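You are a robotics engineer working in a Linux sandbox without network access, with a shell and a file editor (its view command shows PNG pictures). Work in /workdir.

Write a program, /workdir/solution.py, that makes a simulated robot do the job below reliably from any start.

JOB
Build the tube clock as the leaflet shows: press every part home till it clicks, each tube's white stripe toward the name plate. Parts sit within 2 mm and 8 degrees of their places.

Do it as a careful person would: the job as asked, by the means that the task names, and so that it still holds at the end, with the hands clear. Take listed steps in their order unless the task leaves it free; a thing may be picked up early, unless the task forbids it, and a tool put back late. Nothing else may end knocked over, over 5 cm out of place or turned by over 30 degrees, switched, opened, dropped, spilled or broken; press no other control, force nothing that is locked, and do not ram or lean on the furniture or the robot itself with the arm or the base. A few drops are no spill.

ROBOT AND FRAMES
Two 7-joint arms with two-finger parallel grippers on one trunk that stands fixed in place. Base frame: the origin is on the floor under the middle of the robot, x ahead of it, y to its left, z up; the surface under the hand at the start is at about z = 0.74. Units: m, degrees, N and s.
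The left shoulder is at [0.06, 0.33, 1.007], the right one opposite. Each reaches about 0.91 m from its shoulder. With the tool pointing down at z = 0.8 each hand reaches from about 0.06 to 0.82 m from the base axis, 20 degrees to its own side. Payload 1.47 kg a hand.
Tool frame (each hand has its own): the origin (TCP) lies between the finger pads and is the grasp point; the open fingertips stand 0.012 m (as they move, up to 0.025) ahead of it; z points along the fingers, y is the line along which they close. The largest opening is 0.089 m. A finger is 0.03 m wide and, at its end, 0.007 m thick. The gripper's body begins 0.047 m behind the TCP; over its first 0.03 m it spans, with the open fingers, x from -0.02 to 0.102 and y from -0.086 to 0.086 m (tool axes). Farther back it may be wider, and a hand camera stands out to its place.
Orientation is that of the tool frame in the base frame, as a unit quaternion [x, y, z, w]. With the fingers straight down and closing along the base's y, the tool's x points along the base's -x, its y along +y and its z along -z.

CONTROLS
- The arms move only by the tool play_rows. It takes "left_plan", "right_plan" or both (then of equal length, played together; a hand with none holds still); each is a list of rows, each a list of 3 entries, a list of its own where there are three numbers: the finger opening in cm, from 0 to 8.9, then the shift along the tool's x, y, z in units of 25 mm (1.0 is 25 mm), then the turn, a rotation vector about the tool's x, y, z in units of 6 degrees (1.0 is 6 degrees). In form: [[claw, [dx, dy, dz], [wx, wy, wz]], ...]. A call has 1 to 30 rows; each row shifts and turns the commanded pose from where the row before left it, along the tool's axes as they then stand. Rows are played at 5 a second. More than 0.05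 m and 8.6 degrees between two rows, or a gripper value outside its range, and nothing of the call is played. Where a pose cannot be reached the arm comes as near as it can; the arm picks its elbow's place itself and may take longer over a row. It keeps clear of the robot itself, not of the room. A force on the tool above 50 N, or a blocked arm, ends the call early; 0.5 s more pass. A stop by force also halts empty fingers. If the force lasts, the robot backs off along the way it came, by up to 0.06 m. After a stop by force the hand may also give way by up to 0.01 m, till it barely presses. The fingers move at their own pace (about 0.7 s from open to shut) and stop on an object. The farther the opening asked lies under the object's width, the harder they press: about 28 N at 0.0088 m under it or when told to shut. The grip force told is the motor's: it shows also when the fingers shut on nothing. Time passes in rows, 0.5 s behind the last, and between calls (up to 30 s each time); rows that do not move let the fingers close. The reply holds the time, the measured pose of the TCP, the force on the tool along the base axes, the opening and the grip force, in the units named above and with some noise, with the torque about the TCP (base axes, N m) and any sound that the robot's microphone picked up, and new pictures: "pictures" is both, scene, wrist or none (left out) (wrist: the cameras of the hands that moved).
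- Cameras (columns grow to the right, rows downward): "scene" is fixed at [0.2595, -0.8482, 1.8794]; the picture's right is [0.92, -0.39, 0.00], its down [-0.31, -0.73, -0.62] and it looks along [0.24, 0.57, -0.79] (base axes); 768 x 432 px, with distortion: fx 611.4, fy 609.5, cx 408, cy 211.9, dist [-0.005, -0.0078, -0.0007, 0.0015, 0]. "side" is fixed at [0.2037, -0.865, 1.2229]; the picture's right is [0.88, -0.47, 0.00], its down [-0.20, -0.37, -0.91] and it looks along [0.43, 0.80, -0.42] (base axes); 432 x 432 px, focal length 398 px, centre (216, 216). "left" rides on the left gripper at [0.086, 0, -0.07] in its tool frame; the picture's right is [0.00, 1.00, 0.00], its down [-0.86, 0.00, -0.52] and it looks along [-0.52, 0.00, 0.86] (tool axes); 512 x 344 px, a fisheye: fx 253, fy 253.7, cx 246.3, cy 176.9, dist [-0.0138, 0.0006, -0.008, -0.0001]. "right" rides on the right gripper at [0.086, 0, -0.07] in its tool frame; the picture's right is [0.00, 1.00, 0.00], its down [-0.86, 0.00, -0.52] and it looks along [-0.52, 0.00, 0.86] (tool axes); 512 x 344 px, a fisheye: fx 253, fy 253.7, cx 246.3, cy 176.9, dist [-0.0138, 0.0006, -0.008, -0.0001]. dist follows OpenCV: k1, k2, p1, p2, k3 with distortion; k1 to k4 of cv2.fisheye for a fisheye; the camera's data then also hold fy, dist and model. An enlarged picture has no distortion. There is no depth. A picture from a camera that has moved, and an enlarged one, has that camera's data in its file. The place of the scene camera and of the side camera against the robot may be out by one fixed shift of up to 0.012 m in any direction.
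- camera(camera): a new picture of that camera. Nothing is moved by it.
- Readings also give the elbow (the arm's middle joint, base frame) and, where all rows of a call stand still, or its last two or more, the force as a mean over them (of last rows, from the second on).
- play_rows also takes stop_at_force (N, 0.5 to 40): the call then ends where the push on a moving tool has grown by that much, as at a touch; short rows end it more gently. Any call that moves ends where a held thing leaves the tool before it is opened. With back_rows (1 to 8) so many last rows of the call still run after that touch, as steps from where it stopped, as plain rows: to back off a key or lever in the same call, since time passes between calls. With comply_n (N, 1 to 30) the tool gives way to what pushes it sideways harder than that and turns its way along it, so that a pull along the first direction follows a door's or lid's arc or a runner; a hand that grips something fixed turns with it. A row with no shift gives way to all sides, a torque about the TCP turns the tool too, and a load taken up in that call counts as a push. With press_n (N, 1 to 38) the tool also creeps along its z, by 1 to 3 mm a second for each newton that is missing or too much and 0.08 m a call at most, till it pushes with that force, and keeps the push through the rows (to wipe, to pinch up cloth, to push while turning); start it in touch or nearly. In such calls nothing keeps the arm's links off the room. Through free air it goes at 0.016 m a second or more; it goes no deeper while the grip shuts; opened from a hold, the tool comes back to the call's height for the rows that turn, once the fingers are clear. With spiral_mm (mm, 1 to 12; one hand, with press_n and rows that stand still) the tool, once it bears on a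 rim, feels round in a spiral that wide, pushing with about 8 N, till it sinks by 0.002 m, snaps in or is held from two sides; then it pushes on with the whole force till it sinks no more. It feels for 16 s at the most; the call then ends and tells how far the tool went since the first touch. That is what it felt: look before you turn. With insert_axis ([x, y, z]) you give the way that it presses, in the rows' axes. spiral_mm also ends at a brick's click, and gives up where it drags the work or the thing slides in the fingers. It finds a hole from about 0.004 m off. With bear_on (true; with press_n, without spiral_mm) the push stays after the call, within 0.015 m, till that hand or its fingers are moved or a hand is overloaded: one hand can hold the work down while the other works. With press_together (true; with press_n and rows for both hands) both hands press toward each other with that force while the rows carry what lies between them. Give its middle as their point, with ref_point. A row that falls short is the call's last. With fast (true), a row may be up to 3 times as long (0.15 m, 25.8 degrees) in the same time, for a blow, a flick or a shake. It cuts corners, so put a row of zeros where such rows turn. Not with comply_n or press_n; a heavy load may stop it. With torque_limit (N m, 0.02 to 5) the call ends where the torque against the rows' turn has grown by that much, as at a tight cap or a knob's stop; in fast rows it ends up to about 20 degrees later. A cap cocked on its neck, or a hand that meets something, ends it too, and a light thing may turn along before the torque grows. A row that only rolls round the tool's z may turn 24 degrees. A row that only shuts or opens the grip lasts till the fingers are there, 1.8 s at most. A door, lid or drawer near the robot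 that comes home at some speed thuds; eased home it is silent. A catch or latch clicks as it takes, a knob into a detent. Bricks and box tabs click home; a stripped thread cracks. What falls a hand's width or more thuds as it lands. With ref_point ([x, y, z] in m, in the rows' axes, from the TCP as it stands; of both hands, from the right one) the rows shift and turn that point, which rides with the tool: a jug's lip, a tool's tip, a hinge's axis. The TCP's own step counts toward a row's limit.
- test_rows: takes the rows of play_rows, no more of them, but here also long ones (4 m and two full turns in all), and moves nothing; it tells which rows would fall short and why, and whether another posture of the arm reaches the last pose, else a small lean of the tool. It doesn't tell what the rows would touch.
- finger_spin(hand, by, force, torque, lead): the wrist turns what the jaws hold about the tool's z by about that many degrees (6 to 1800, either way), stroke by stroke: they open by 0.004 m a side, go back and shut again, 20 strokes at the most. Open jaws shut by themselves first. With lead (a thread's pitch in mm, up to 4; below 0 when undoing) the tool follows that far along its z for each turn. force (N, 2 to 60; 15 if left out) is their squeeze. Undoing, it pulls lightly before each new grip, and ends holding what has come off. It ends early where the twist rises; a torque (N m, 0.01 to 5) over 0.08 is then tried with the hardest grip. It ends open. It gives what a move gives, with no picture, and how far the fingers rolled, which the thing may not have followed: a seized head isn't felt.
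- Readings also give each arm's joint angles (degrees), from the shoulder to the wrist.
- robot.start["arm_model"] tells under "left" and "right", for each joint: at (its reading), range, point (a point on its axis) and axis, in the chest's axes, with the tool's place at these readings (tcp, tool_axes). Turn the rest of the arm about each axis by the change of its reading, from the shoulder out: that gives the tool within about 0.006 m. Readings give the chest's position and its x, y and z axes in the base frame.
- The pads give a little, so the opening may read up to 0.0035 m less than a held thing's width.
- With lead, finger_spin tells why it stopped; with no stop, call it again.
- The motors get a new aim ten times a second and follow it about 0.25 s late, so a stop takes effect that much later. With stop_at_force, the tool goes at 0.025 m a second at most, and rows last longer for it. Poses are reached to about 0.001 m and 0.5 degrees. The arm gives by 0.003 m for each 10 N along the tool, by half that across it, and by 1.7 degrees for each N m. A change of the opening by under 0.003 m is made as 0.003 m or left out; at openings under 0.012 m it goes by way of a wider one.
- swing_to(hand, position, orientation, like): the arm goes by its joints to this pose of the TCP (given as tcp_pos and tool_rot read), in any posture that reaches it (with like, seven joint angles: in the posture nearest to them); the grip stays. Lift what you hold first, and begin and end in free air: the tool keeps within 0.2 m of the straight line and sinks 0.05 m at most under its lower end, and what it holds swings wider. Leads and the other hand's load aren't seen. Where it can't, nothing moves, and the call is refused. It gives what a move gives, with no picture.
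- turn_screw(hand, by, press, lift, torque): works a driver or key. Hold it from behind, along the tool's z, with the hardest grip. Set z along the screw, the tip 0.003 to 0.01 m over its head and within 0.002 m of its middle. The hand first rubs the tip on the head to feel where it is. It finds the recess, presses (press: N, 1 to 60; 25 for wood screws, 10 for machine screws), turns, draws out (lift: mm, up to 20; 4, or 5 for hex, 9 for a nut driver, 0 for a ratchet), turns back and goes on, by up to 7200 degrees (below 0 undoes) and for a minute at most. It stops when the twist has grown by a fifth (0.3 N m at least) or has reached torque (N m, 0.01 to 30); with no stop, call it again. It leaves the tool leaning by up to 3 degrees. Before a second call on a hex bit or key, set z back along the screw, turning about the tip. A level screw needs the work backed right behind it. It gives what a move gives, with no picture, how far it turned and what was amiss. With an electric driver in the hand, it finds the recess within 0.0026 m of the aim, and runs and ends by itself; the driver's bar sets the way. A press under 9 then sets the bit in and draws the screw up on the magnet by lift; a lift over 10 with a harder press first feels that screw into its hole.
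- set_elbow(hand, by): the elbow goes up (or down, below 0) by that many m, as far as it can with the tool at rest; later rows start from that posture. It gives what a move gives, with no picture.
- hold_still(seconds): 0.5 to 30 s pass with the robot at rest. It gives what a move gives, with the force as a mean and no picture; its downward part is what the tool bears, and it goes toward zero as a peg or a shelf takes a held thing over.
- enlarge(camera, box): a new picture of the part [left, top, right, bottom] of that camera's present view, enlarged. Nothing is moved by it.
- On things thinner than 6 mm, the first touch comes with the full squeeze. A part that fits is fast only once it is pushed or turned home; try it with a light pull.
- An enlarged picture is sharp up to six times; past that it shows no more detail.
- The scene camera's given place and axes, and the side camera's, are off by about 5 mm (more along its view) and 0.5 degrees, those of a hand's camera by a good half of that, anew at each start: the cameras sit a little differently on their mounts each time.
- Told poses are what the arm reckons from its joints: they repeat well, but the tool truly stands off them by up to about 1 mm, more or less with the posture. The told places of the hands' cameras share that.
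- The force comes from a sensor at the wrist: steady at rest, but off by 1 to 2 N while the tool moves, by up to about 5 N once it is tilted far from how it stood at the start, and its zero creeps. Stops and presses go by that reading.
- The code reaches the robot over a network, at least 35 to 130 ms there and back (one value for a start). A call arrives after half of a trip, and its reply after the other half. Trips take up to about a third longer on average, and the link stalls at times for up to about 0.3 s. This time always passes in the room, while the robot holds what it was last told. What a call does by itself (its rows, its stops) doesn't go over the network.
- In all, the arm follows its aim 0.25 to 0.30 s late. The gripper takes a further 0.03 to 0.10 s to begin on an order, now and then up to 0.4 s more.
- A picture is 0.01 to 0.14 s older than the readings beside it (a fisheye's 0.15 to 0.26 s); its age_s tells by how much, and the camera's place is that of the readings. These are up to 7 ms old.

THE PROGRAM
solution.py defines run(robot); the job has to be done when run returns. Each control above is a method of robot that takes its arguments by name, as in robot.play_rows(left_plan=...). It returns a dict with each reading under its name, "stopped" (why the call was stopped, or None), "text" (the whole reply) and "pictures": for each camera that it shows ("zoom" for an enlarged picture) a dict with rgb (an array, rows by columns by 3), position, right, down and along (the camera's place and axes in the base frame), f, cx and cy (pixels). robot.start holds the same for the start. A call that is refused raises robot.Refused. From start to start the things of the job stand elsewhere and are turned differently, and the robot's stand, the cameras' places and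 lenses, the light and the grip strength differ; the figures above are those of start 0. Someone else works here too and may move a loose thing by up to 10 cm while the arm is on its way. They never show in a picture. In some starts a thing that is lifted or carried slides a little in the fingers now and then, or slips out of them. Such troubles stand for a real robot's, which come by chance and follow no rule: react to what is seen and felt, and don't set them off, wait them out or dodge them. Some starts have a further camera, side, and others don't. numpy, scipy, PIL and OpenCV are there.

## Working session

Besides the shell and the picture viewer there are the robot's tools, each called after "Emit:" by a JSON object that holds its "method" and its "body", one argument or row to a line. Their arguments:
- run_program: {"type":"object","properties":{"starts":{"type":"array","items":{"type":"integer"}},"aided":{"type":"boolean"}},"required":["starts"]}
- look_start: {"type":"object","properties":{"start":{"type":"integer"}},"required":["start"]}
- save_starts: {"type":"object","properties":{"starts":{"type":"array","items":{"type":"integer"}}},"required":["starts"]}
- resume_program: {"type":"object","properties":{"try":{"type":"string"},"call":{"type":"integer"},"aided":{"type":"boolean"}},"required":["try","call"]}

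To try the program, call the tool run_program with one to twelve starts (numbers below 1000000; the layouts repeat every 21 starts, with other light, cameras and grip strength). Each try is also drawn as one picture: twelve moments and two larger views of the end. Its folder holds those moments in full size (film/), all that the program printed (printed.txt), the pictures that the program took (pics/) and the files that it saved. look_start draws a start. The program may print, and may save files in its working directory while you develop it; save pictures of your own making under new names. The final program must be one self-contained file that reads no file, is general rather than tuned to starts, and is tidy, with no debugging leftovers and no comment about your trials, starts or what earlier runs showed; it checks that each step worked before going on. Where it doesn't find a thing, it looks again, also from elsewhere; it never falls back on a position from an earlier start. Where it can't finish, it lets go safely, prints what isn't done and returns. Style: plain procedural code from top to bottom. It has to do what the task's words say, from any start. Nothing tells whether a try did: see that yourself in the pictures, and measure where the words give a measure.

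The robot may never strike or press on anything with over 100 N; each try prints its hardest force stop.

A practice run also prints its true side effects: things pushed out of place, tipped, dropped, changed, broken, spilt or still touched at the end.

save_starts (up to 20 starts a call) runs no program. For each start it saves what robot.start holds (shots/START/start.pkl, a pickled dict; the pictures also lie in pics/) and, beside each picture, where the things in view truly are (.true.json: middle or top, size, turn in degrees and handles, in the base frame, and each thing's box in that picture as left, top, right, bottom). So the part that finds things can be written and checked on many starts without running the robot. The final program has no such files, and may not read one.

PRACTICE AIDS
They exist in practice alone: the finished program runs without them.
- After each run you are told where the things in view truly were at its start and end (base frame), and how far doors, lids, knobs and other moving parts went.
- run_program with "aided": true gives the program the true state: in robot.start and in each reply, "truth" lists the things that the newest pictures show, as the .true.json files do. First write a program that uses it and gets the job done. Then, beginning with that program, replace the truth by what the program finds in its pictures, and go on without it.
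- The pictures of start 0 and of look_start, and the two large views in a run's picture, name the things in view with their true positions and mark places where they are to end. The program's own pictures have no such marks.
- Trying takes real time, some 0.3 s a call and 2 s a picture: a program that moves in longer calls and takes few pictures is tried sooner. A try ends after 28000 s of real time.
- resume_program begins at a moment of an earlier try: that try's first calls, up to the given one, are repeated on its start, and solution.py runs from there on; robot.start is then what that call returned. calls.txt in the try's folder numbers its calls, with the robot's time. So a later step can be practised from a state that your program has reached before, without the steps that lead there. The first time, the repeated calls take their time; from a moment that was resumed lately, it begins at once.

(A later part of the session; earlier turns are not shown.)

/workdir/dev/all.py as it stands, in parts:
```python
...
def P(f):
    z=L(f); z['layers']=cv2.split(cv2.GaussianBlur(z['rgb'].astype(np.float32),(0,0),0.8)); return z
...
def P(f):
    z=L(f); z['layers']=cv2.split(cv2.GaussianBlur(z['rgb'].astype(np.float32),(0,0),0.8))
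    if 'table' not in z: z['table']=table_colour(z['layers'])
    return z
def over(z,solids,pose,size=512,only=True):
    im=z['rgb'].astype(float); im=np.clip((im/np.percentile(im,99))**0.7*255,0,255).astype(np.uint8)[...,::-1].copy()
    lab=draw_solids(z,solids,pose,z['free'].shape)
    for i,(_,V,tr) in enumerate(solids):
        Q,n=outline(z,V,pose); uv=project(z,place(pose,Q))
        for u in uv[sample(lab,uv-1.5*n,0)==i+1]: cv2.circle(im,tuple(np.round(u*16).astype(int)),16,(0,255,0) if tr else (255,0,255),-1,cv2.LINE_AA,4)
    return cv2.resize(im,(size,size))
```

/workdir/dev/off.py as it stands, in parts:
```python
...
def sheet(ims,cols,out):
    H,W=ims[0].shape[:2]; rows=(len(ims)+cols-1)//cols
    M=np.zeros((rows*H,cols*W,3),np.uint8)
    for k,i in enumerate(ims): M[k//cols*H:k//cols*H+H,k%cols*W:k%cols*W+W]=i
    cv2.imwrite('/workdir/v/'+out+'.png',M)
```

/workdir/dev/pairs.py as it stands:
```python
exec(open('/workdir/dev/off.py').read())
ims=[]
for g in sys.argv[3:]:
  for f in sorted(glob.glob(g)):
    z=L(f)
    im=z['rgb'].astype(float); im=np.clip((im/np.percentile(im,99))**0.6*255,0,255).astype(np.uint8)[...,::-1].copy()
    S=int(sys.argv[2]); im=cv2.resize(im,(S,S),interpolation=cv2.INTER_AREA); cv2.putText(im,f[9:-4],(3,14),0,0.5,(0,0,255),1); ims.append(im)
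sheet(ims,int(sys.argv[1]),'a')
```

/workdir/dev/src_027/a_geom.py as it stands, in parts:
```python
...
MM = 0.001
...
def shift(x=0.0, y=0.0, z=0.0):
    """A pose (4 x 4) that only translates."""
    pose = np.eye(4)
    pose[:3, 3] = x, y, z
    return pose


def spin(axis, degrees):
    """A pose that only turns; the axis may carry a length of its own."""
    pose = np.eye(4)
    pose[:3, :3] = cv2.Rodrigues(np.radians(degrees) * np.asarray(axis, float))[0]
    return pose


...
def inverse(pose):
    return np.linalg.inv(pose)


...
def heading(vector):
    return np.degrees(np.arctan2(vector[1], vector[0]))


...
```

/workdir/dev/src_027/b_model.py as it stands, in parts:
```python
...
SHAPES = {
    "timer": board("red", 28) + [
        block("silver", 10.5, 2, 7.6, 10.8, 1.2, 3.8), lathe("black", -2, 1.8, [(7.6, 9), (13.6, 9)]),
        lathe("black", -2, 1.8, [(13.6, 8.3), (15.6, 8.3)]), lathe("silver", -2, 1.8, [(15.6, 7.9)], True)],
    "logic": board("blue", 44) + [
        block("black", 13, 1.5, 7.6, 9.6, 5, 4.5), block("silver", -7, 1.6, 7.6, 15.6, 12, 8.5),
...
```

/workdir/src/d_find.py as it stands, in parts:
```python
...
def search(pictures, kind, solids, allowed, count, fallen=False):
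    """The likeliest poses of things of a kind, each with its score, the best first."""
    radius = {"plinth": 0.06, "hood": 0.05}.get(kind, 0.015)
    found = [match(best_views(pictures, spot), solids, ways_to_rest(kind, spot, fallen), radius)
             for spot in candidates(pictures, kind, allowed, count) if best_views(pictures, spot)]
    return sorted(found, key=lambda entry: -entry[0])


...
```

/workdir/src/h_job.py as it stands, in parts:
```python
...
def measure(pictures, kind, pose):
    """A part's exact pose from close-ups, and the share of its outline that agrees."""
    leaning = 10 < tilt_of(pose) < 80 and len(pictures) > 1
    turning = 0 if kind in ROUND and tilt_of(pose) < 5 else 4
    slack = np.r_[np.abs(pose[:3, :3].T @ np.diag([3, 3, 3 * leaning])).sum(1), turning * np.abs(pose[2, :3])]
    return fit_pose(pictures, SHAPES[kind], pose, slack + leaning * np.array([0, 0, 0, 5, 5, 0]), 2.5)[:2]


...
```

View /workdir/v/a48.png

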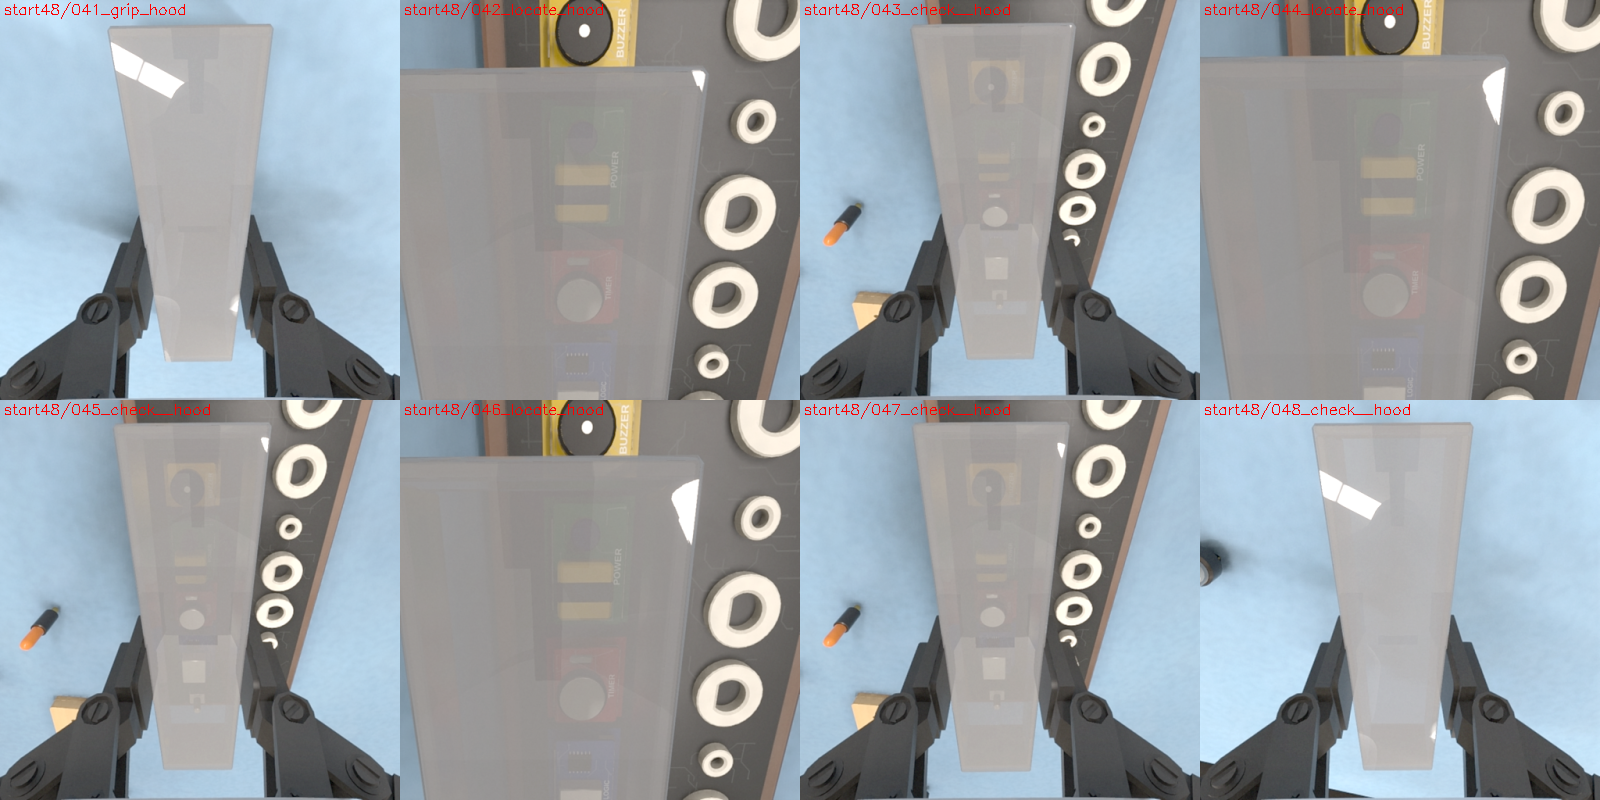

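View /workdir/v/a.png

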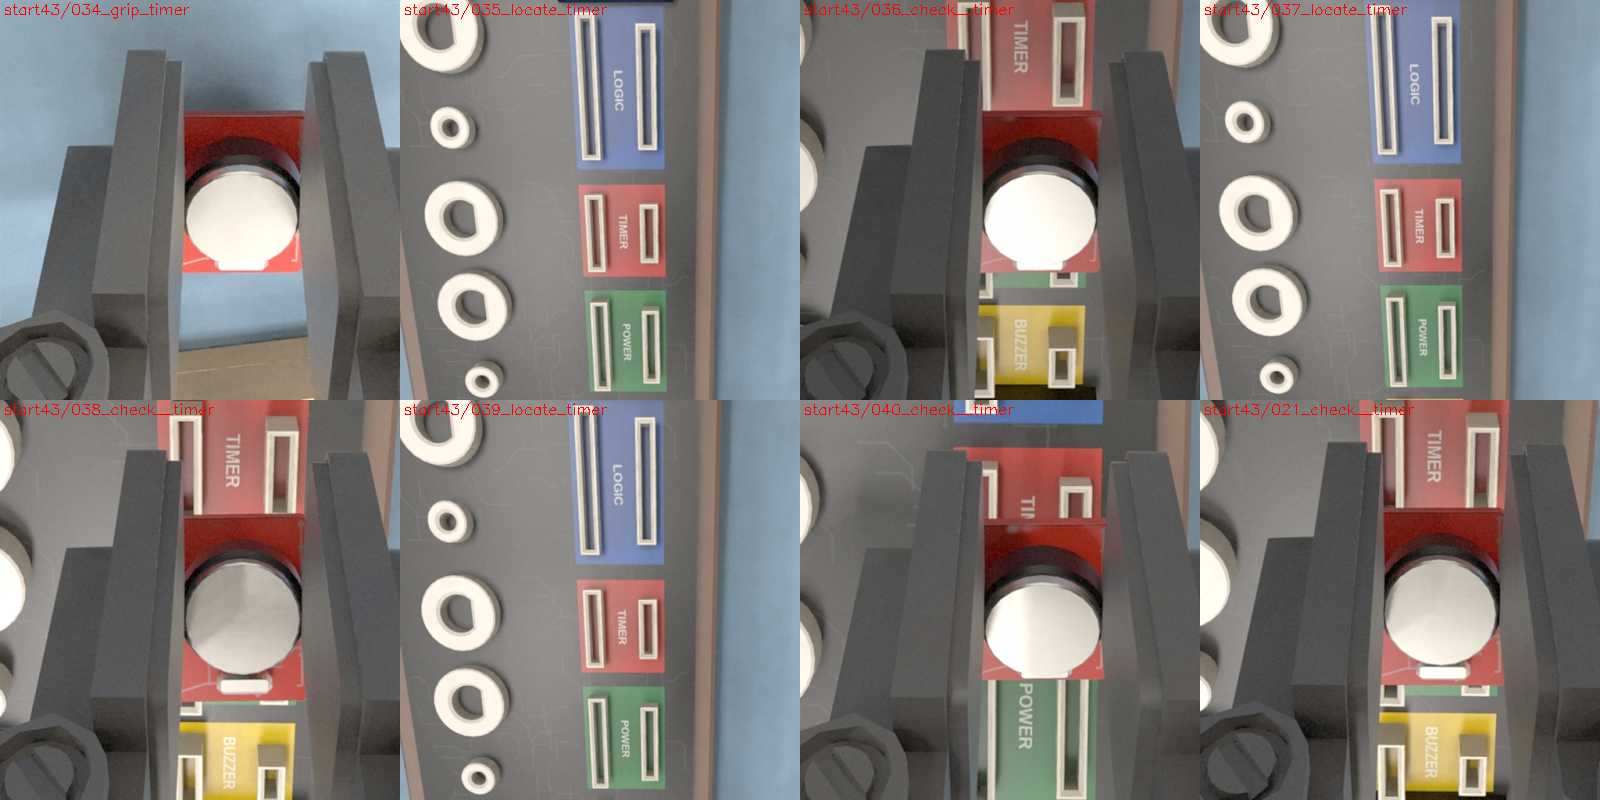

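```bash
cd /workdir; cat runs/02[3-9]_start*/log.txt | grep PUSH | sed 's/(\([-0-9.]*,[-0-9.]*\))//g; s/  */ /g' | python3 -c "
import sys,collections,re
C=collections.defaultdict(collections.Counter)
for l in sys.stdin:
    w=l.split(); kind=w[2]
    seq=[x.split(':')[0] for x in w[4:] if ':' in x]
    hit=[x.split(':')[0] for x in w[4:] if 'snap' in x]
    C[kind][' '.join(seq[:-1])+(' ->'+hit[0] if hit else ' FAIL')]+=1
for k,c in C.items():
    print(k,sum(c.values()))
    for s,n in c.most_common(12): print('   ',n,s)
"; cat runs/02[3-9]_start*/log.txt | grep "PUSH hood" | cut -c1-200
```

```text
timer 41
    26 8 16 w16 ->w16
    5 8 16 ->16
    5 8 16 20 ->20
    3 8 16 w16 20 26 32 FAIL
    1 8 16 w16 20 ->20
    1 8 16 w16 w16 20 26 ->26
logic 41
    31 8 16 w16 ->w16
    6 8 16 ->16
    1 8 FAIL
    1 8 16 w16 20 ->20
    1 8 16 w16 w16 FAIL
    1 8 16 w16 w16 ->w16
buzzer 42
    31 8 16 w16 ->w16
    4 8 16 ->16
    3 8 16 w16 w16 FAIL
    2 8 16 w16 w16 ->w16
    1 8 16 w16 20 ->20
    1 8 16 w16 w16 20 ->20
power 38
    23 8 16 w16 ->w16
    7 8 16 ->16
    3 8 16 w16 w16 ->w16
    2 8 16 20 ->20
    2 8 16 w16 20 ->20
    1 8 16 w16 w16 FAIL
hood 88
    44 8 w9 w9 FAIL
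    29 8 20 26 ->26
    5 8 20 26 32 FAIL
    3 8 w9 20 26 ->26
    3 8 20 ->20
    2 8 w9 20 26 32 FAIL
    1 8 w9 w9 20 26 32 FAIL
    1 8 w9 20 ->20
knob 88
    44 8 20 ->20
    29 8 w9 20 ->20
    15 8 w9 w9 FAIL
lamp 68
    62 8 20 ->20
    4 8 ->8
    2 8 w9 20 ->20
tube 182
    152 8 20 ->20
    14 8 ->8
    13 8 w9 20 ->20
    2 8 w9 ->w9
    1 8 20 26 32 ->32
 557.9   PUSH hood r  8:4.8(0.5,0.5) w9:0.2(0.5,0.2) 20:-0.0(0.5,0.3) 26:-1.0(0.9,0.1)snap 2:-1.0(1.0,0.1)
 420.7   PUSH hood r  8:-0.1(-1.0,-0.1) 20:-0.2(-1.1,-0.2) 26:-1.6(-1.3,-0.2)snap 2:-1.4(-1.1,-0.9)
 346.6   PUSH hood r  8:5.8(-0.1,0.9) w9:0.3(-1.5,-0.1) 20:0.1(-1.5,-0.1) 26:-0.6(-1.9,-0.3)snap 2:-0.6(-1.7,-0.7)
 501.6   PUSH hood r  8:16.3(-1.9,-0.1) w9:12.2(-2.0,1.2) w9:10.5(-1.9,0.9) 2:13.6(-1.0,-0.9)
 519.6   PUSH hood r  8:0.2(0.8,0.3) 20:-0.1(0.7,0.3) 26:-1.0(1.1,0.2)snap 2:-1.0(1.2,-0.1)
 577.8   PUSH hood r  8:0.7(-0.1,0.1) 20:0.5(-0.1,0.3) 26:-0.7(-0.5,-0.0)snap 2:-0.6(-0.5,-0.0)
 353.8   PUSH hood r  8:0.0(-0.4,-0.7) 20:-0.1(-0.3,-0.7) 26:-1.2(-0.1,-0.6)snap 2:-1.2(-0.0,-0.1)
1238.0   PUSH hood r  8:4.4(-0.2,-0.0) w9:3.9(-0.2,0.1) w9:3.7(-0.2,-0.0) 2:4.4(0.8,-0.9)
1261.3   PUSH hood r  8:4.3(-0.3,-0.0) w9:3.0(-0.6,-0.2) 20:1.8(-0.6,-0.1) 26:1.6(-0.8,-0.0) 32:1.0(-1.1,-0.2) 2:1.2(0.1,-3.0)
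1279.9   PUSH hood r  8:0.8(0.9,0.0) 20:0.0(0.8,-0.0) 26:-1.2(0.9,-0.0)snap 2:-1.0(1.6,-1.2)
1075.8   PUSH hood r  8:1.3(-0.8,0.8) 20:1.1(-0.7,0.9) 26:0.1(-0.3,0.5)snap 2:0.1(-0.2,0.4)
1465.8   PUSH hood l  8:0.2(-0.7,-0.2) 20:-0.0(-0.7,-0.3) 26:-0.7(-0.3,-0.6)snap 2:-0.6(0.2,-0.6)
1356.5   PUSH hood r  8:-0.5(-0.1,0.4) 20:-0.7(-0.1,0.4) 26:-1.7(0.1,0.3)snap 2:-1.9(0.4,-0.4)
1256.5   PUSH hood r  8:1.2(1.4,0.2) 20:0.1(1.6,-0.1)snap 2:0.1(1.7,-0.2)
1385.5   PUSH hood r  8:14.8(0.8,-0.7) w9:14.1(0.6,-1.1) w9:14.1(0.4,-1.5) 2:15.6(0.7,-0.6)
1406.8   PUSH hood r  8:14.3(-0.9,-0.3) w9:14.3(-1.0,-0.7) w9:14.3(-0.9,-1.0) 2:15.5(-0.2,0.3)
1430.0   PUSH hood r  8:14.6(0.5,-0.8) w9:14.1(0.2,-1.2) w9:14.0(-0.0,-1.9) 2:15.3(0.5,-0.6)
1568.8   PUSH hood r  8:12.3(0.0,-1.1) w9:12.3(-0.3,-1.9) w9:12.4(-0.2,-2.3) 2:12.1(0.2,-0.4)
1590.5   PUSH hood r  8:12.0(-0.4,-0.7) w9:11.9(-0.5,-1.1) w9:11.8(-0.2,-1.5) 2:12.2(-0.1,0.2)
1612.0   PUSH hood r  8:11.9(0.1,-1.5) w9:12.0(-0.4,-2.4) w9:12.0(-0.4,-2.8) 2:12.3(0.3,-1.2)
1786.3   PUSH hood l  8:18.5(1.3,0.8) w9:18.0(2.1,1.1) w9:18.0(2.2,1.1) 2:19.2(-0.7,0.0)
1807.1   PUSH hood l  8:18.5(1.2,0.4) w9:18.4(1.8,0.6) w9:18.5(1.8,0.8) 2:19.3(-0.3,-0.1)
1827.6   PUSH hood l  8:18.2(0.3,0.3) w9:17.7(1.0,0.9) w9:17.7(1.4,1.2) 2:18.8(-1.7,-0.7)
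2043.5   PUSH hood l  8:0.9(0.9,0.0) 20:0.2(0.7,0.2) 26:-1.0(0.7,0.1)snap 2:-0.8(-0.1,-0.2)
2048.2   PUSH hood l  8:19.1(-0.3,1.9) w9:18.7(-0.4,1.8) w9:17.2(0.2,3.2) 2:17.4(0.1,0.8)
2071.2   PUSH hood l  8:17.4(0.1,2.2) w9:17.2(-0.4,3.2) w9:16.8(-0.9,2.9) 2:18.3(0.1,-0.1)
2092.7   PUSH hood l  8:17.4(-0.3,2.4) w9:17.0(-0.3,3.6) w9:16.9(-0.3,3.6) 2:18.4(-0.0,0.4)
2303.5   PUSH hood l  8:17.5(-0.5,1.7) w9:17.3(-0.6,2.3) w9:17.2(-0.7,2.8) 2:18.0(-0.1,0.2)
2324.9   PUSH hood l  8:17.2(-0.2,0.9) w9:17.0(-0.3,1.3) w9:17.2(-0.5,2.2) 2:17.9(-0.1,-0.1)
2346.0   PUSH hood l  8:17.6(0.2,1.2) w9:17.4(-0.1,1.9) w9:17.4(-0.5,2.5) 2:18.1(0.1,0.3)
2551.9   PUSH hood r  8:8.6(-1.9,0.9) w9:7.9(-2.8,0.7) w9:7.9(-3.3,0.8) 2:8.7(-0.6,0.5)
2573.1   PUSH hood r  8:7.6(-2.0,0.2) w9:7.5(-1.8,0.5) w9:7.4(-2.1,0.8) 2:6.1(-0.4,0.5)
2595.8   PUSH hood r  8:7.6(-3.1,1.3) w9:7.5(-3.7,1.2) w9:7.5(-3.7,1.1) 2:8.7(-1.0,-0.3)
2802.1   PUSH hood l  8:17.4(0.2,1.2) w9:17.1(0.1,1.6) w9:16.9(-0.0,2.5) 2:17.5(0.5,-0.7)
2823.5   PUSH hood l  8:17.4(0.3,2.1) w9:17.1(-0.0,2.4) w9:17.0(-0.3,2.6) 2:17.4(-0.1,0.5)
2844.7   PUSH hood l  8:17.1(0.5,1.7) w9:16.9(0.3,2.2) w9:16.8(0.1,2.4) 2:17.6(0.8,0.0)
1879.1   PUSH hood l  8:16.0(-0.3,-0.5) w9:14.8(-0.2,-1.2) w9:13.5(0.0,-1.7) 2:15.4(-0.3,-1.0)
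1900.7   PUSH hood l  8:19.3(0.5,-0.3) w9:16.4(0.5,-0.7) w9:14.4(0.5,-0.9) 2:16.3(0.2,0.3)
1922.2   PUSH hood l  8:19.4(1.1,-1.7) w9:18.4(2.2,-1.5) w9:18.3(2.6,-1.6) 2:19.2(2.1,-0.7)
2136.0   PUSH hood r  8:1.4(-1.1,0.1) 20:1.2(-1.0,0.2) 26:0.1(-1.2,0.2)snap 2:0.3(-2.4,-0.7)
2187.6   PUSH hood r  8:14.9(0.3,1.8) w9:14.5(0.1,1.9) w9:14.0(-0.3,1.7) 2:16.5(-0.9,1.0)
2209.1   PUSH hood r  8:15.5(-0.6,2.2) w9:14.6(-0.8,2.7) w9:13.9(-0.6,1.8) 2:16.5(-1.1,0.4)
2230.1   PUSH hood r  8:14.0(-1.0,1.5) w9:13.2(-0.9,1.4) w9:12.9(-0.8,1.4) 2:14.9(-0.3,-0.0)
2486.7   PUSH hood r  8:14.8(0.7,1.1) w9:14.4(0.5,2.1) w9:13.4(0.3,2.3) 2:15.8(0.9,1.4)
2507.9   PUSH hood r  8:14.3(-0.3,-0.1) w9:13.8(-0.7,0.3) w9:13.5(-1.1,0.7) 2:15.4(-0.9,-0.3)
2529.9   PUSH hood r  8:14.1(-0.3,0.8) w9:13.7(-0.8,1.5) w9:12.7(-0.6,1.3) 2:15.1(-0.6,0.5)
1717.8   PUSH hood l  8:17.4(0.4,1.4) w9:17.0(0.4,1.8) w9:17.2(0.5,1.9) 2:17.9(-0.1,0.2)
1739.1   PUSH hood l  8:17.4(0.5,1.4) w9:17.2(0.4,2.0) w9:17.0(0.3,1.9) 2:18.3(-0.4,-0.3)
1760.4   PUSH hood l  8:17.3(-0.3,0.3) w9:16.9(-0.3,1.3) w9:16.9(-0.3,1.5) 2:18.0(-0.7,-0.6)
1997.3   PUSH hood l  8:1.8(-0.8,-0.3) 20:0.6(-0.9,-0.1) 26:-0.3(-1.4,-0.5)snap 2:-0.2(-1.5,-1.4)
 605.1   PUSH hood r  8:0.2(-0.7,-0.2) 20:0.0(-0.6,-0.2) 26:-0.9(-0.1,0.0)snap 2:-0.8(0.2,0.5)
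 341.8   PUSH hood r  8:1.0(0.6,-0.5) 20:0.9(0.6,-0.6) 26:0.1(0.4,-0.5)snap 2:-0.1(-0.5,0.7)
 556.0   PUSH hood r  8:0.9(-0.5,-0.4) 20:0.7(-0.5,-0.4) 26:-0.5(-0.4,-0.6)snap 2:-0.3(-0.0,-1.4)
 425.6   PUSH hood r  8:1.3(0.1,-0.3) 20:1.1(0.2,-0.5) 26:0.0(0.4,-0.1)snap 2:0.0(0.3,0.4)
 327.4   PUSH hood r  8:-0.2(-1.4,-0.2) 20:-0.3(-1.4,-0.2) 26:-1.5(-1.0,-0.5)snap 2:-1.5(-0.5,-0.7)
 370.2   PUSH hood r  8:0.6(-0.5,-0.3) 20:0.5(-0.4,-0.3) 26:-0.6(-0.0,-0.2)snap 2:-0.7(1.0,0.7)
 513.1   PUSH hood r  8:0.6(-1.6,-0.6) 20:-1.7(-1.6,-0.1) 26:-1.7(-1.6,-0.1) 32:-2.0(-1.8,-0.0) 2:-2.0(-1.4,-0.5)
 533.9   PUSH hood r  8:2.4(0.0,-0.5) 20:-0.5(-0.6,-0.6) 26:-0.7(-0.8,-0.5) 32:-0.9(-1.0,-0.5) 2:-0.8(1.8,-3.6)
 554.4   PUSH hood r  8:2.5(-0.3,-0.5) 20:-0.9(-0.4,-0.8) 26:-1.0(-0.6,-0.8) 32:-1.1(-0.6,-0.7) 2:-1.2(0.8,-2.5)
 763.9   PUSH hood l  8:17.4(0.8,1.1) w9:17.1(0.9,1.6) w9:17.1(0.9,2.0) 2:18.0(-0.4,-0.3)
 784.6   PUSH hood l  8:17.9(0.3,1.2) w9:17.7(0.8,1.7) w9:18.1(0.8,1.8) 2:18.5(0.2,0.3)
 805.2   PUSH hood l  8:17.0(-0.2,0.8) w9:16.8(0.1,1.1) w9:16.7(0.2,1.1) 2:17.6(-1.1,-0.7)
1004.3   PUSH hood r  8:-0.1(-1.1,0.4) 20:-0.4(-1.2,0.3) 26:-1.1(-1.6,0.0)snap 2:-1.1(-1.6,0.0)
 434.1   PUSH hood r  8:-0.8(-1.3,0.5) 20:-2.0(-1.6,0.2)snap 2:-2.0(-1.5,0.1)
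 375.2   PUSH hood r  8:6.6(-0.9,0.6) w9:6.0(-0.9,0.5) w9:5.5(-0.8,0.5) 2:7.8(-0.9,-0.3)
 397.0   PUSH hood r  8:8.8(-0.8,0.3) w9:6.4(-0.5,1.4) w9:6.5(-0.6,1.4) 2:7.6(-0.3,1.5)
 419.2   PUSH hood r  8:5.3(-0.3,0.6) w9:4.9(-0.5,0.7) w9:5.1(-0.5,0.6) 2:6.7(-0.3,-0.2)
 648.8   PUSH hood l  8:18.5(0.2,1.6) w9:18.3(0.7,2.0) w9:18.2(0.9,2.0) 2:19.1(-0.1,0.4)
 670.3   PUSH hood l  8:18.5(-0.2,0.8) w9:18.4(-0.0,1.3) w9:18.2(0.1,2.0) 2:19.1(-0.6,0.3)
 692.5   PUSH hood l  8:18.0(1.5,0.4) w9:17.5(2.1,1.0) w9:17.6(2.3,1.9) 2:18.5(1.4,0.6)
 930.4   PUSH hood l  8:1.1(-0.6,-0.2) 20:0.9(-0.6,-0.3) 26:-0.2(-0.9,-0.5)snap 2:-0.2(-0.9,-0.6)
 358.8   PUSH hood r  8:0.2(0.5,-0.2) 20:-0.3(0.7,-0.4) 26:-1.0(0.9,-0.3)snap 2:-1.2(2.4,0.7)
 542.2   PUSH hood r  8:0.5(0.8,-0.3) 20:0.4(0.7,-0.4) 26:-0.5(0.5,-0.2)snap 2:-0.8(-1.1,0.7)
 692.7   PUSH hood r  8:1.4(-0.2,0.5) 20:-0.1(-0.5,0.2)snap 2:-0.1(-0.5,0.1)
 453.0   PUSH hood r  8:0.6(1.0,0.3) 20:0.5(1.0,0.5) 26:-0.5(1.3,0.5)snap 2:-0.5(1.7,-0.5)
 497.4   PUSH hood r  8:1.1(-0.9,-0.3) 20:0.9(-0.9,-0.2) 26:0.0(-0.8,-0.2)snap 2:0.1(0.0,-0.6)
 499.8   PUSH hood r  8:1.0(-0.6,0.4) 20:0.8(-0.6,0.4) 26:-0.1(-0.2,0.5)snap 2:-0.1(0.1,0.7)
 399.0   PUSH hood r  8:4.6(-0.8,1.1) w9:3.1(-1.2,0.8) 20:2.6(-1.2,1.2) 26:2.3(-1.0,1.4) 32:2.1(-1.1,1.4) 2:1.7(2.4,-1.5)
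 419.0   PUSH hood r  8:-0.1(-0.7,1.0) 20:-0.3(-0.9,1.3) 26:-0.3(-0.9,1.3) 32:-0.4(-0.9,1.3) 2:-0.6(1.8,-1.7)
 439.4   PUSH hood r  8:-0.7(0.7,1.6) 20:-0.8(0.7,1.8) 26:-0.8(0.6,1.8) 32:-1.1(0.5,1.8) 2:-1.7(2.2,-0.9)
 576.0   PUSH hood r  8:1.0(0.2,1.0) 20:0.7(0.2,1.2) 26:-0.1(0.5,0.8)snap 2:-0.1(0.6,0.6)
 505.2   PUSH hood r  8:4.7(0.3,0.1) w9:4.5(0.5,0.3) w9:4.2(0.9,0.8) 20:4.1(1.0,0.8) 26:3.8(1.3,0.8) 32:3.6(1.6,0.8) 2:3.1(-2.0,-0.1)
 523.9   PUSH hood r  8:0.4(-1.1,0.2) 20:-0.5(-1.2,0.4) 26:-1.0(-1.5,-0.1)snap 2:-1.1(-2.2,-0.6)
 382.0   PUSH hood r  8:4.5(-0.3,0.4) w9:-0.1(-0.3,-0.1) 20:-0.2(-0.1,-0.0) 26:-1.0(0.1,-0.1)snap 2:-1.0(0.1,-0.2)
 611.0   PUSH hood r  8:1.5(-0.2,0.3) 20:1.3(-0.3,0.3) 26:0.2(0.3,-0.0)snap 2:0.3(0.4,-0.3)
 348.7   PUSH hood r  8:4.2(0.1,-0.0) w9:1.2(0.5,0.8) 20:-0.1(1.2,0.9)snap 2:-0.3(1.4,0.4)
 564.1   PUSH hood r  8:0.3(-0.4,0.1) 20:0.2(-0.5,0.1) 26:-0.7(-0.5,0.1)snap 2:-0.7(0.8,1.0)
 558.5   PUSH hood r  8:1.1(1.3,-0.5) 20:1.0(1.6,-0.5) 26:0.1(1.2,-0.2)snap 2:0.1(0.5,0.6)
```

```bash
cd /workdir; awk '$1>=680&&$1<=860' runs/029_start48/log.txt | cut -c1-240; cat dev/off.py; cat dev/ed.py
```

```text
 691.2   PUSH knob r  8:9.0(0.0,-0.5) w9:0.7(-0.0,-0.6) 20:-0.7(0.1,-0.9)snap 2:-0.7(0.3,-1.8)
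 694.0 ===== lamp -0.043000000000000003
 701.1   ident 0.52 #73 [ 437.5  -679.83  740.  ] yaw -3 tilt 0
 701.1 !!!!! Setback('there is no way to take the lamp')
 744.0  search plinth 1.09(0.546,0.084) 1.09(0.545,0.084)
 744.0  search lamp 0.44(0.419,-0.684) 0.02(0.680,0.136) 0.00(0.414,0.290) -0.01(0.414,0.292) -0.89(0.673,-0.216) -1.07(0.659,0.316 t90) -1.12(0.676,0.393 t90)
 744.0  search tube 0.82(0.484,-0.094) 0.82(0.630,0.482) 0.74(0.764,-0.197) 0.74(0.684,-0.074) 0.72(0.804,0.328) 0.68(0.756,0.224) -0.25(0.403,-0.685 t88) -0.48(0.414,0.298) -0.74(0.681,0.138) -0.80(0.571,0.201 t88) -1.05(0.824,0.695)
 744.0 ===== lamp -0.043000000000000003
 760.0   ident 0.48 #82 [ 438.31 -667.83  745.45] yaw -95 tilt 90
 769.1   ident 0.08 #83 [ 422.04 -696.05  780.18] yaw 55 tilt 159
 781.9   ident 1.32 #84 [678.47 135.91 740.  ] yaw 0 tilt 0
 790.0   ident 1.21 #85 [677.96 136.04 740.  ] yaw -4 tilt 0
 790.0  PLAN lamp left slant 0 w11 seat grasp [-0.    0.   34.75] 1.2s
 799.9   match 0.85 #86 [677.96 136.04 740.  ] yaw 7 tilt 0
 799.9   fit 1.00 #86 [ 0.76 -0.57 -0.   -0.   -0.   -0.  ] 
 799.9   fit 1.00 #86 [ 0.76 -0.57 -0.   -0.   -0.   -0.  ] 
 808.3   picked gap 10.6 [ 0.08  0.   -0.05]
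 815.4   fit 1.00 #88 [ 1.99 -3.39 -0.    0.   -0.   -0.25] 
 818.4   hold lamp #89 0.67 [-0.4 -0.3 -0.6 -0.  -0.2 -0.1]
 827.1   PUSH lamp l  8:1.3(-0.7,-0.7) 20:-0.2(-0.8,-0.2)snap 2:-0.2(-0.7,-0.2)
 829.9 ===== lamp 0.043000000000000003
 837.4   ident 1.26 #90 [409.89 284.7  740.  ] yaw 11 tilt 0
 837.4  PLAN lamp left slant 0 w11 seat grasp [-0.    0.   34.75] 1.2s
 846.5   match 0.98 #91 [409.89 284.7  740.  ] yaw 11 tilt 0
 846.5   fit 0.95 #91 [ 0.43  0.26 -0.   -0.   -0.    0.  ] 
 846.5   fit 0.95 #91 [ 0.43  0.26 -0.   -0.   -0.    0.  ] 
 854.8   picked gap 10.6 [ 0.03 -0.    0.35]
import glob,pickle,sys,time
for f in ('a_geom','b_model','c_vision'): exec(open(f'/workdir/src/{f}.py').read())
np.set_printoptions(precision=2,suppress=True,linewidth=160)
def L(f): return pickle.load(open(f,'rb'))
KIND={'clock plinth':'plinth','logic module':'logic','timer module':'timer','power module':'power','buzzer module':'buzzer','smoked hood':'hood','brass knob':'knob','dot lamp':'lamp','glow tube':'tube'}
def tpose(t): return shift(t['centre'][0],t['centre'][1],TABLE_Z)@spin(Z,t['yaw'])
def prep(z,mount=np.eye(4)):
    z=dict(z,pose=camera_pose(z)@mount); z['mount']=z['pose']
    z['layers']=cv2.split(cv2.GaussianBlur(z['rgb'].astype(np.float32),(0,0),0.8))
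    z['free']=np.ones(z['rgb'].shape[:2],np.uint8)
    return z
def show(z,solids,pose,half=None,size=400,text='',found=True):
    c=project(z,place(pose,np.concatenate([s[1] for s in solids])))
    m=(c.min(0)+c.max(0))/2; half=half or (c.max(0)-c.min(0)).max()*0.6+5
    k=size/2/half
    A=np.array([[k,0,size/2-k*m[0]],[0,k,size/2-k*m[1]]])
    im=cv2.warpAffine(z['rgb'],A,(size,size),flags=cv2.INTER_CUBIC)
    im=np.clip(im*(200/np.percentile(im,97)),0,255).astype(np.uint8)[...,::-1].copy()
    for i,(_,V,tr) in enumerate(solids):
        P,n=outline(z,V,pose); uv=project(z,place(pose,P))
        lab=draw_solids(z,solids,pose,z['free'].shape)
        for u in uv[sample(lab,uv-1.5*n,0)==i+1]@A[:,:2].T+A[:,2]: cv2.circle(im,tuple(np.round(u*16).astype(int)),16,(0,255,0) if tr else (255,0,255),-1,cv2.LINE_AA,4)
    cv2.putText(im,text,(3,14),0,0.45,(0,255,255),1)
    return im
def sheet(ims,cols,out):
    H,W=ims[0].shape[:2]; rows=(len(ims)+cols-1)//cols
    M=np.zeros((rows*H,cols*W,3),np.uint8)
    for k,i in enumerate(ims): M[k//cols*H:k//cols*H+H,k%cols*W:k%cols*W+W]=i
    cv2.imwrite('/workdir/v/'+out+'.png',M)
def sub(f,a,b):
    f=f if '/' in f else '/workdir/src/'+f
    s=open(f).read(); assert s.count(a)==1,(f,a,s.count(a)); open(f,'w').write(s.replace(a,b))
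def between(f,a,b,new):
    f=f if '/' in f else '/workdir/src/'+f
    s=open(f).read(); i=s.index(a); j=s.index(b,i) if b else len(s); open(f,'w').write(s[:i]+new+s[j:])
```

```bash
cd /workdir; python3 dev/pairs.py 4 400 'runs/029_start48/073*' 'runs/029_start48/08[2-4]*'; ls runs/029_start48 | grep -v pkl; ls shots | head -30; python3 - <<'E'
import json,glob,numpy as np
allp={}
for f in glob.glob('/workdir/shots/*/pics/*scene*.true.json')+glob.glob('/workdir/shots/*/*scene*.true.json'):
    d=json.load(open(f))
    d=d if isinstance(d,list) else d.get('things',d)
    for t in d:
        c=t.get('centre') or t.get('middle') or t.get('top')
        allp.setdefault(t['name'],[]).append(c)
for k,v in allp.items():
    v=np.array(v); print(k,len(v),v.min(0).round(3),v.max(0).round(3))
E
```

```text
calls.txt
film
film.png
log.txt
pics
printed.txt
solution.py
0
1
10
11
12
13
14
15
16
17
18
19
2
3
4
5
6
7
8
9
clock plinth 20 [ 0.448 -0.107  0.76 ] [0.624 0.084 0.76 ]
logic module 20 [ 0.433 -0.067  0.748] [0.792 0.455 0.748]
timer module 20 [0.41  0.024 0.748] [0.864 0.524 0.748]
power module 20 [ 0.418 -0.14   0.75 ] [0.791 0.551 0.75 ]
buzzer module 20 [0.398 0.003 0.749] [0.768 0.472 0.749]
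smoked hood 20 [ 0.438 -0.528  0.753] [ 0.743 -0.188  0.753]
brass knob 40 [ 0.395 -0.347  0.748] [0.842 0.315 0.748]
dot lamp 40 [ 0.41  -0.495  0.745] [0.796 0.423 0.764]
glow tube 120 [ 0.385 -0.572  0.771] [0.901 0.607 0.771]
```

View /workdir/v/a.png

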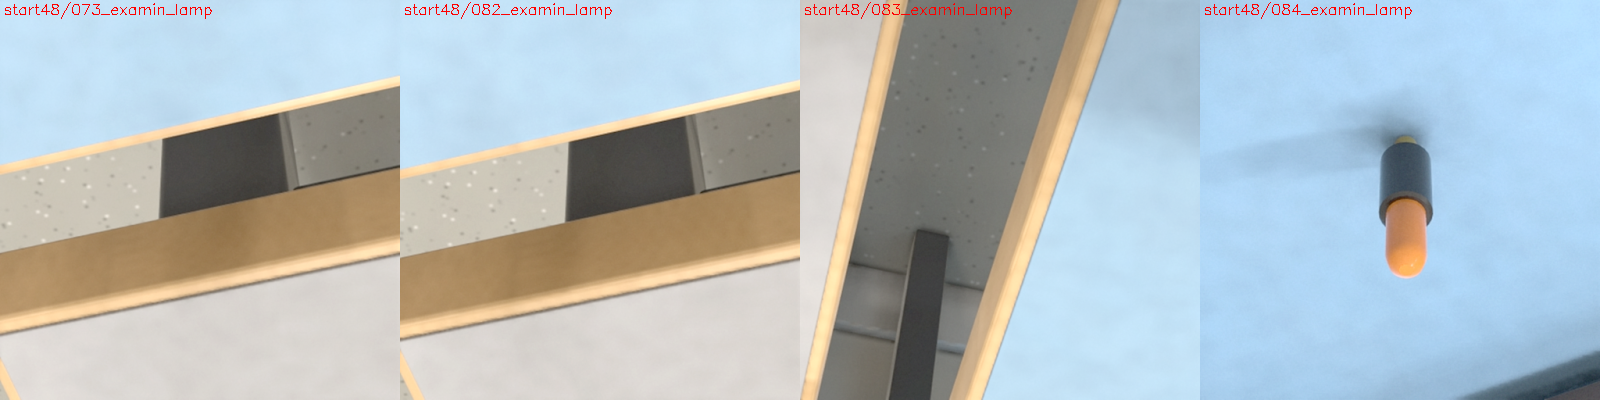

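```bash
cd /workdir; cat dev/all.py; cat > dev/z1.py <<'E'
exec(open('/workdir/dev/all.py').read())
import re
half=int(sys.argv[1])
for d in sorted(glob.glob('/workdir/runs/02[89]_start*'))[half::2]:
    for l in open(d+'/log.txt'):
        m=re.search(r'ident (\S+) #(\d+) \[(.*)\] yaw (\S+) tilt (\d+)',l)
        if not m: continue
        f=glob.glob(d+'/%03d_*.pkl'%int(m[2]))[0]; kind=f[:-4].split('_')[-1]
        if int(m[5])>0: 
            print(d[-11:],m[2],kind,m[1],'tilted',m[5],flush=True); continue
        z=P(f); pose=shift(*np.array(m[3].split(),float)*MM)@spin(Z,float(m[4]))
        print(d[-11:],m[2],kind,m[1],'share %.2f'%measure([z],kind,pose)[1],flush=True)
E
(python3 dev/z1.py 0 > /tmp/z1a.txt 2>&1 &  python3 dev/z1.py 1 > /tmp/z1b.txt 2>&1; wait); cat /tmp/z1[ab].txt | grep share | sort -k6 -n | head -50; cat /tmp/z1[ab].txt | wc -l;  cat /tmp/z1[ab].txt | grep share | sort -k4 -n | head -30
```

```text
exec(open('/workdir/dev/off.py').read())
for f in ('d_find','e_motion','f_world','g_plan','h_job'): exec(open(f'/workdir/src/{f}.py').read())
import json,re
def P(f):
    z=L(f); z['layers']=cv2.split(cv2.GaussianBlur(z['rgb'].astype(np.float32),(0,0),0.8)); return z
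def truth0(n):
    T=json.load(open(glob.glob(f'/workdir/shots/{n%21}/pics/*scene*.true.json')[0]))
    return T['things'] if isinstance(T,dict) else T
_T={}
def P(f):
    z=L(f); z['layers']=cv2.split(cv2.GaussianBlur(z['rgb'].astype(np.float32),(0,0),0.8))
    if 'table' not in z: z['table']=table_colour(z['layers'])
    return z
def over(z,solids,pose,size=512,only=True):
    im=z['rgb'].astype(float); im=np.clip((im/np.percentile(im,99))**0.7*255,0,255).astype(np.uint8)[...,::-1].copy()
    lab=draw_solids(z,solids,pose,z['free'].shape)
    for i,(_,V,tr) in enumerate(solids):
        Q,n=outline(z,V,pose); uv=project(z,place(pose,Q))
        for u in uv[sample(lab,uv-1.5*n,0)==i+1]: cv2.circle(im,tuple(np.round(u*16).astype(int)),16,(0,255,0) if tr else (255,0,255),-1,cv2.LINE_AA,4)
    return cv2.resize(im,(size,size))
029_start45 52 hood 1.38 share 0.15
029_start49 39 buzzer -0.55 share 0.18
029_start48 39 hood 1.65 share 0.26
029_start48 73 lamp 0.52 share 0.28
028_start16 35 hood 1.02 share 0.39
028_start44 73 hood 1.53 share 0.49
029_start49 50 hood 1.29 share 0.50
029_start55 35 hood 1.31 share 0.50
028_start14 59 hood 1.25 share 0.51
028_start52 35 hood 1.17 share 0.52
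029_start48 58 hood 1.48 share 0.53
028_start44 55 hood 1.33 share 0.55
028_start19 49 knob 1.70 share 0.56
028_start50 84 hood 1.28 share 0.57
028_start16 40 knob 1.62 share 0.59
028_start16 79 tube 1.36 share 0.59
028_start17 58 knob 1.63 share 0.59
028_start42 53 knob 1.59 share 0.59
028_start46 48 knob 1.63 share 0.59
028_start52 44 knob 1.63 share 0.59
028_start53 58 hood 1.57 share 0.59
028_start19 44 knob 1.61 share 0.62
029_start55 45 knob 1.65 share 0.62
029_start60 57 hood 1.05 share 0.63
028_start50 60 hood 1.18 share 0.65
028_start42 40 knob 1.62 share 0.66
028_start52 61 knob 1.60 share 0.66
029_start54 78 knob 1.66 share 0.66
029_start57 61 knob 1.65 share 0.66
029_start57 30 logic 1.25 share 0.67
029_start57 95 tube 1.02 share 0.67
028_start24 35 hood 1.44 share 0.68
028_start50 59 hood 1.49 share 0.68
028_start14 64 knob 1.68 share 0.69
028_start24 40 knob 1.63 share 0.69
028_start46 53 knob 1.59 share 0.69
028_start50 90 knob 1.69 share 0.69
029_start47 60 knob 1.64 share 0.69
029_start54 62 knob 1.69 share 0.69
029_start54 67 knob 1.67 share 0.69
028_start44 74 hood 1.45 share 0.72
028_start50 78 hood 0.96 share 0.72
028_start52 49 knob 1.69 share 0.72
029_start50 45 knob 1.65 share 0.72
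028_start46 43 hood 1.08 share 0.73
028_start50 85 hood 1.34 share 0.73
028_start53 24 logic 1.12 share 0.73
028_start24 57 knob 1.63 share 0.75
028_start44 110 knob 1.61 share 0.75
028_start44 43 hood 1.42 share 0.75
641
029_start49 39 buzzer -0.55 share 0.18
029_start48 73 lamp 0.52 share 0.28
028_start53 116 tube 0.56 share 0.92
029_start48 126 tube 0.64 share 0.90
028_start46 106 tube 0.66 share 0.98
028_start50 151 tube 0.67 share 0.98
028_start17 90 tube 0.68 share 0.96
029_start55 65 tube 0.71 share 0.94
028_start17 85 tube 0.75 share 0.98
029_start48 127 tube 0.75 share 0.94
029_start45 77 tube 0.76 share 0.94
029_start54 110 tube 0.76 share 0.96
029_start48 141 tube 0.77 share 0.92
029_start55 62 tube 0.77 share 0.92
028_start16 104 tube 0.78 share 0.87
028_start19 112 tube 0.78 share 0.96
028_start42 79 tube 0.79 share 0.98
028_start52 77 tube 0.79 share 0.87
029_start50 73 tube 0.79 share 1.00
028_start42 80 tube 0.81 share 0.96
029_start55 90 tube 0.81 share 0.94
028_start53 123 tube 0.82 share 0.98
029_start60 96 tube 0.82 share 0.90
029_start48 114 tube 0.83 share 0.98
029_start48 142 tube 0.83 share 0.98
029_start45 113 tube 0.84 share 0.96
028_start16 97 tube 0.85 share 0.90
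028_start53 131 tube 0.85 share 0.98
029_start45 97 tube 0.85 share 0.89
029_start48 95 tube 0.85 share 1.00
```

```bash
cd /workdir; cat > dev/z2.py <<'E'
exec(open('/workdir/dev/all.py').read())
ims=[]
for d,n in (('029_start45',52),('029_start48',39),('028_start16',35),('029_start49',50)):
    d='/workdir/runs/'+d
    m=[re.search(r'ident (\S+) #(\d+) \[(.*)\] yaw (\S+) tilt (\d+)',l) for l in open(d+'/log.txt') if '#%d '%n in l and 'ident' in l][0]
    pose=shift(*np.array(m[3].split(),float)*MM)@spin(Z,float(m[4]))
    for k in (0,1):
        z=P(glob.glob(d+'/%03d_*.pkl'%(n+k))[0]); p,s=measure([z],'hood',pose); print(d[-11:],n+k,s,(inverse(pose)@p)[:3,3]*1000,heading(p[:3,0]))
        ims.append(over(z,SHAPES['hood'],p,480))
sheet(ims,4,'a')
E
python3 dev/z2.py
```

```text
029_start45 52 0.15 [ 0.53 -0.55 -0.  ] 148.52219585707803
029_start45 53 0.5897435897435898 [ 0.62 -1.82  0.  ] 150.31425723689415
029_start48 39 0.2625 [-0.44  0.04 -0.  ] 28.531754597537873
029_start48 40 0.7945205479452054 [-0.03 -1.48  0.  ] 27.674690783655546
028_start16 35 0.38571428571428573 [ 0.01 -0.02 -0.  ] 88.78343353753114
028_start16 36 0.6125 [0.22 0.66 0.  ] 88.64622017009492
029_start49 50 0.5 [ 0.39 -0.06 -0.  ] 163.93268464187042
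029_start49 51 0.5277777777777778 [-0.    0.87 -0.  ] 164.04031647987134
```

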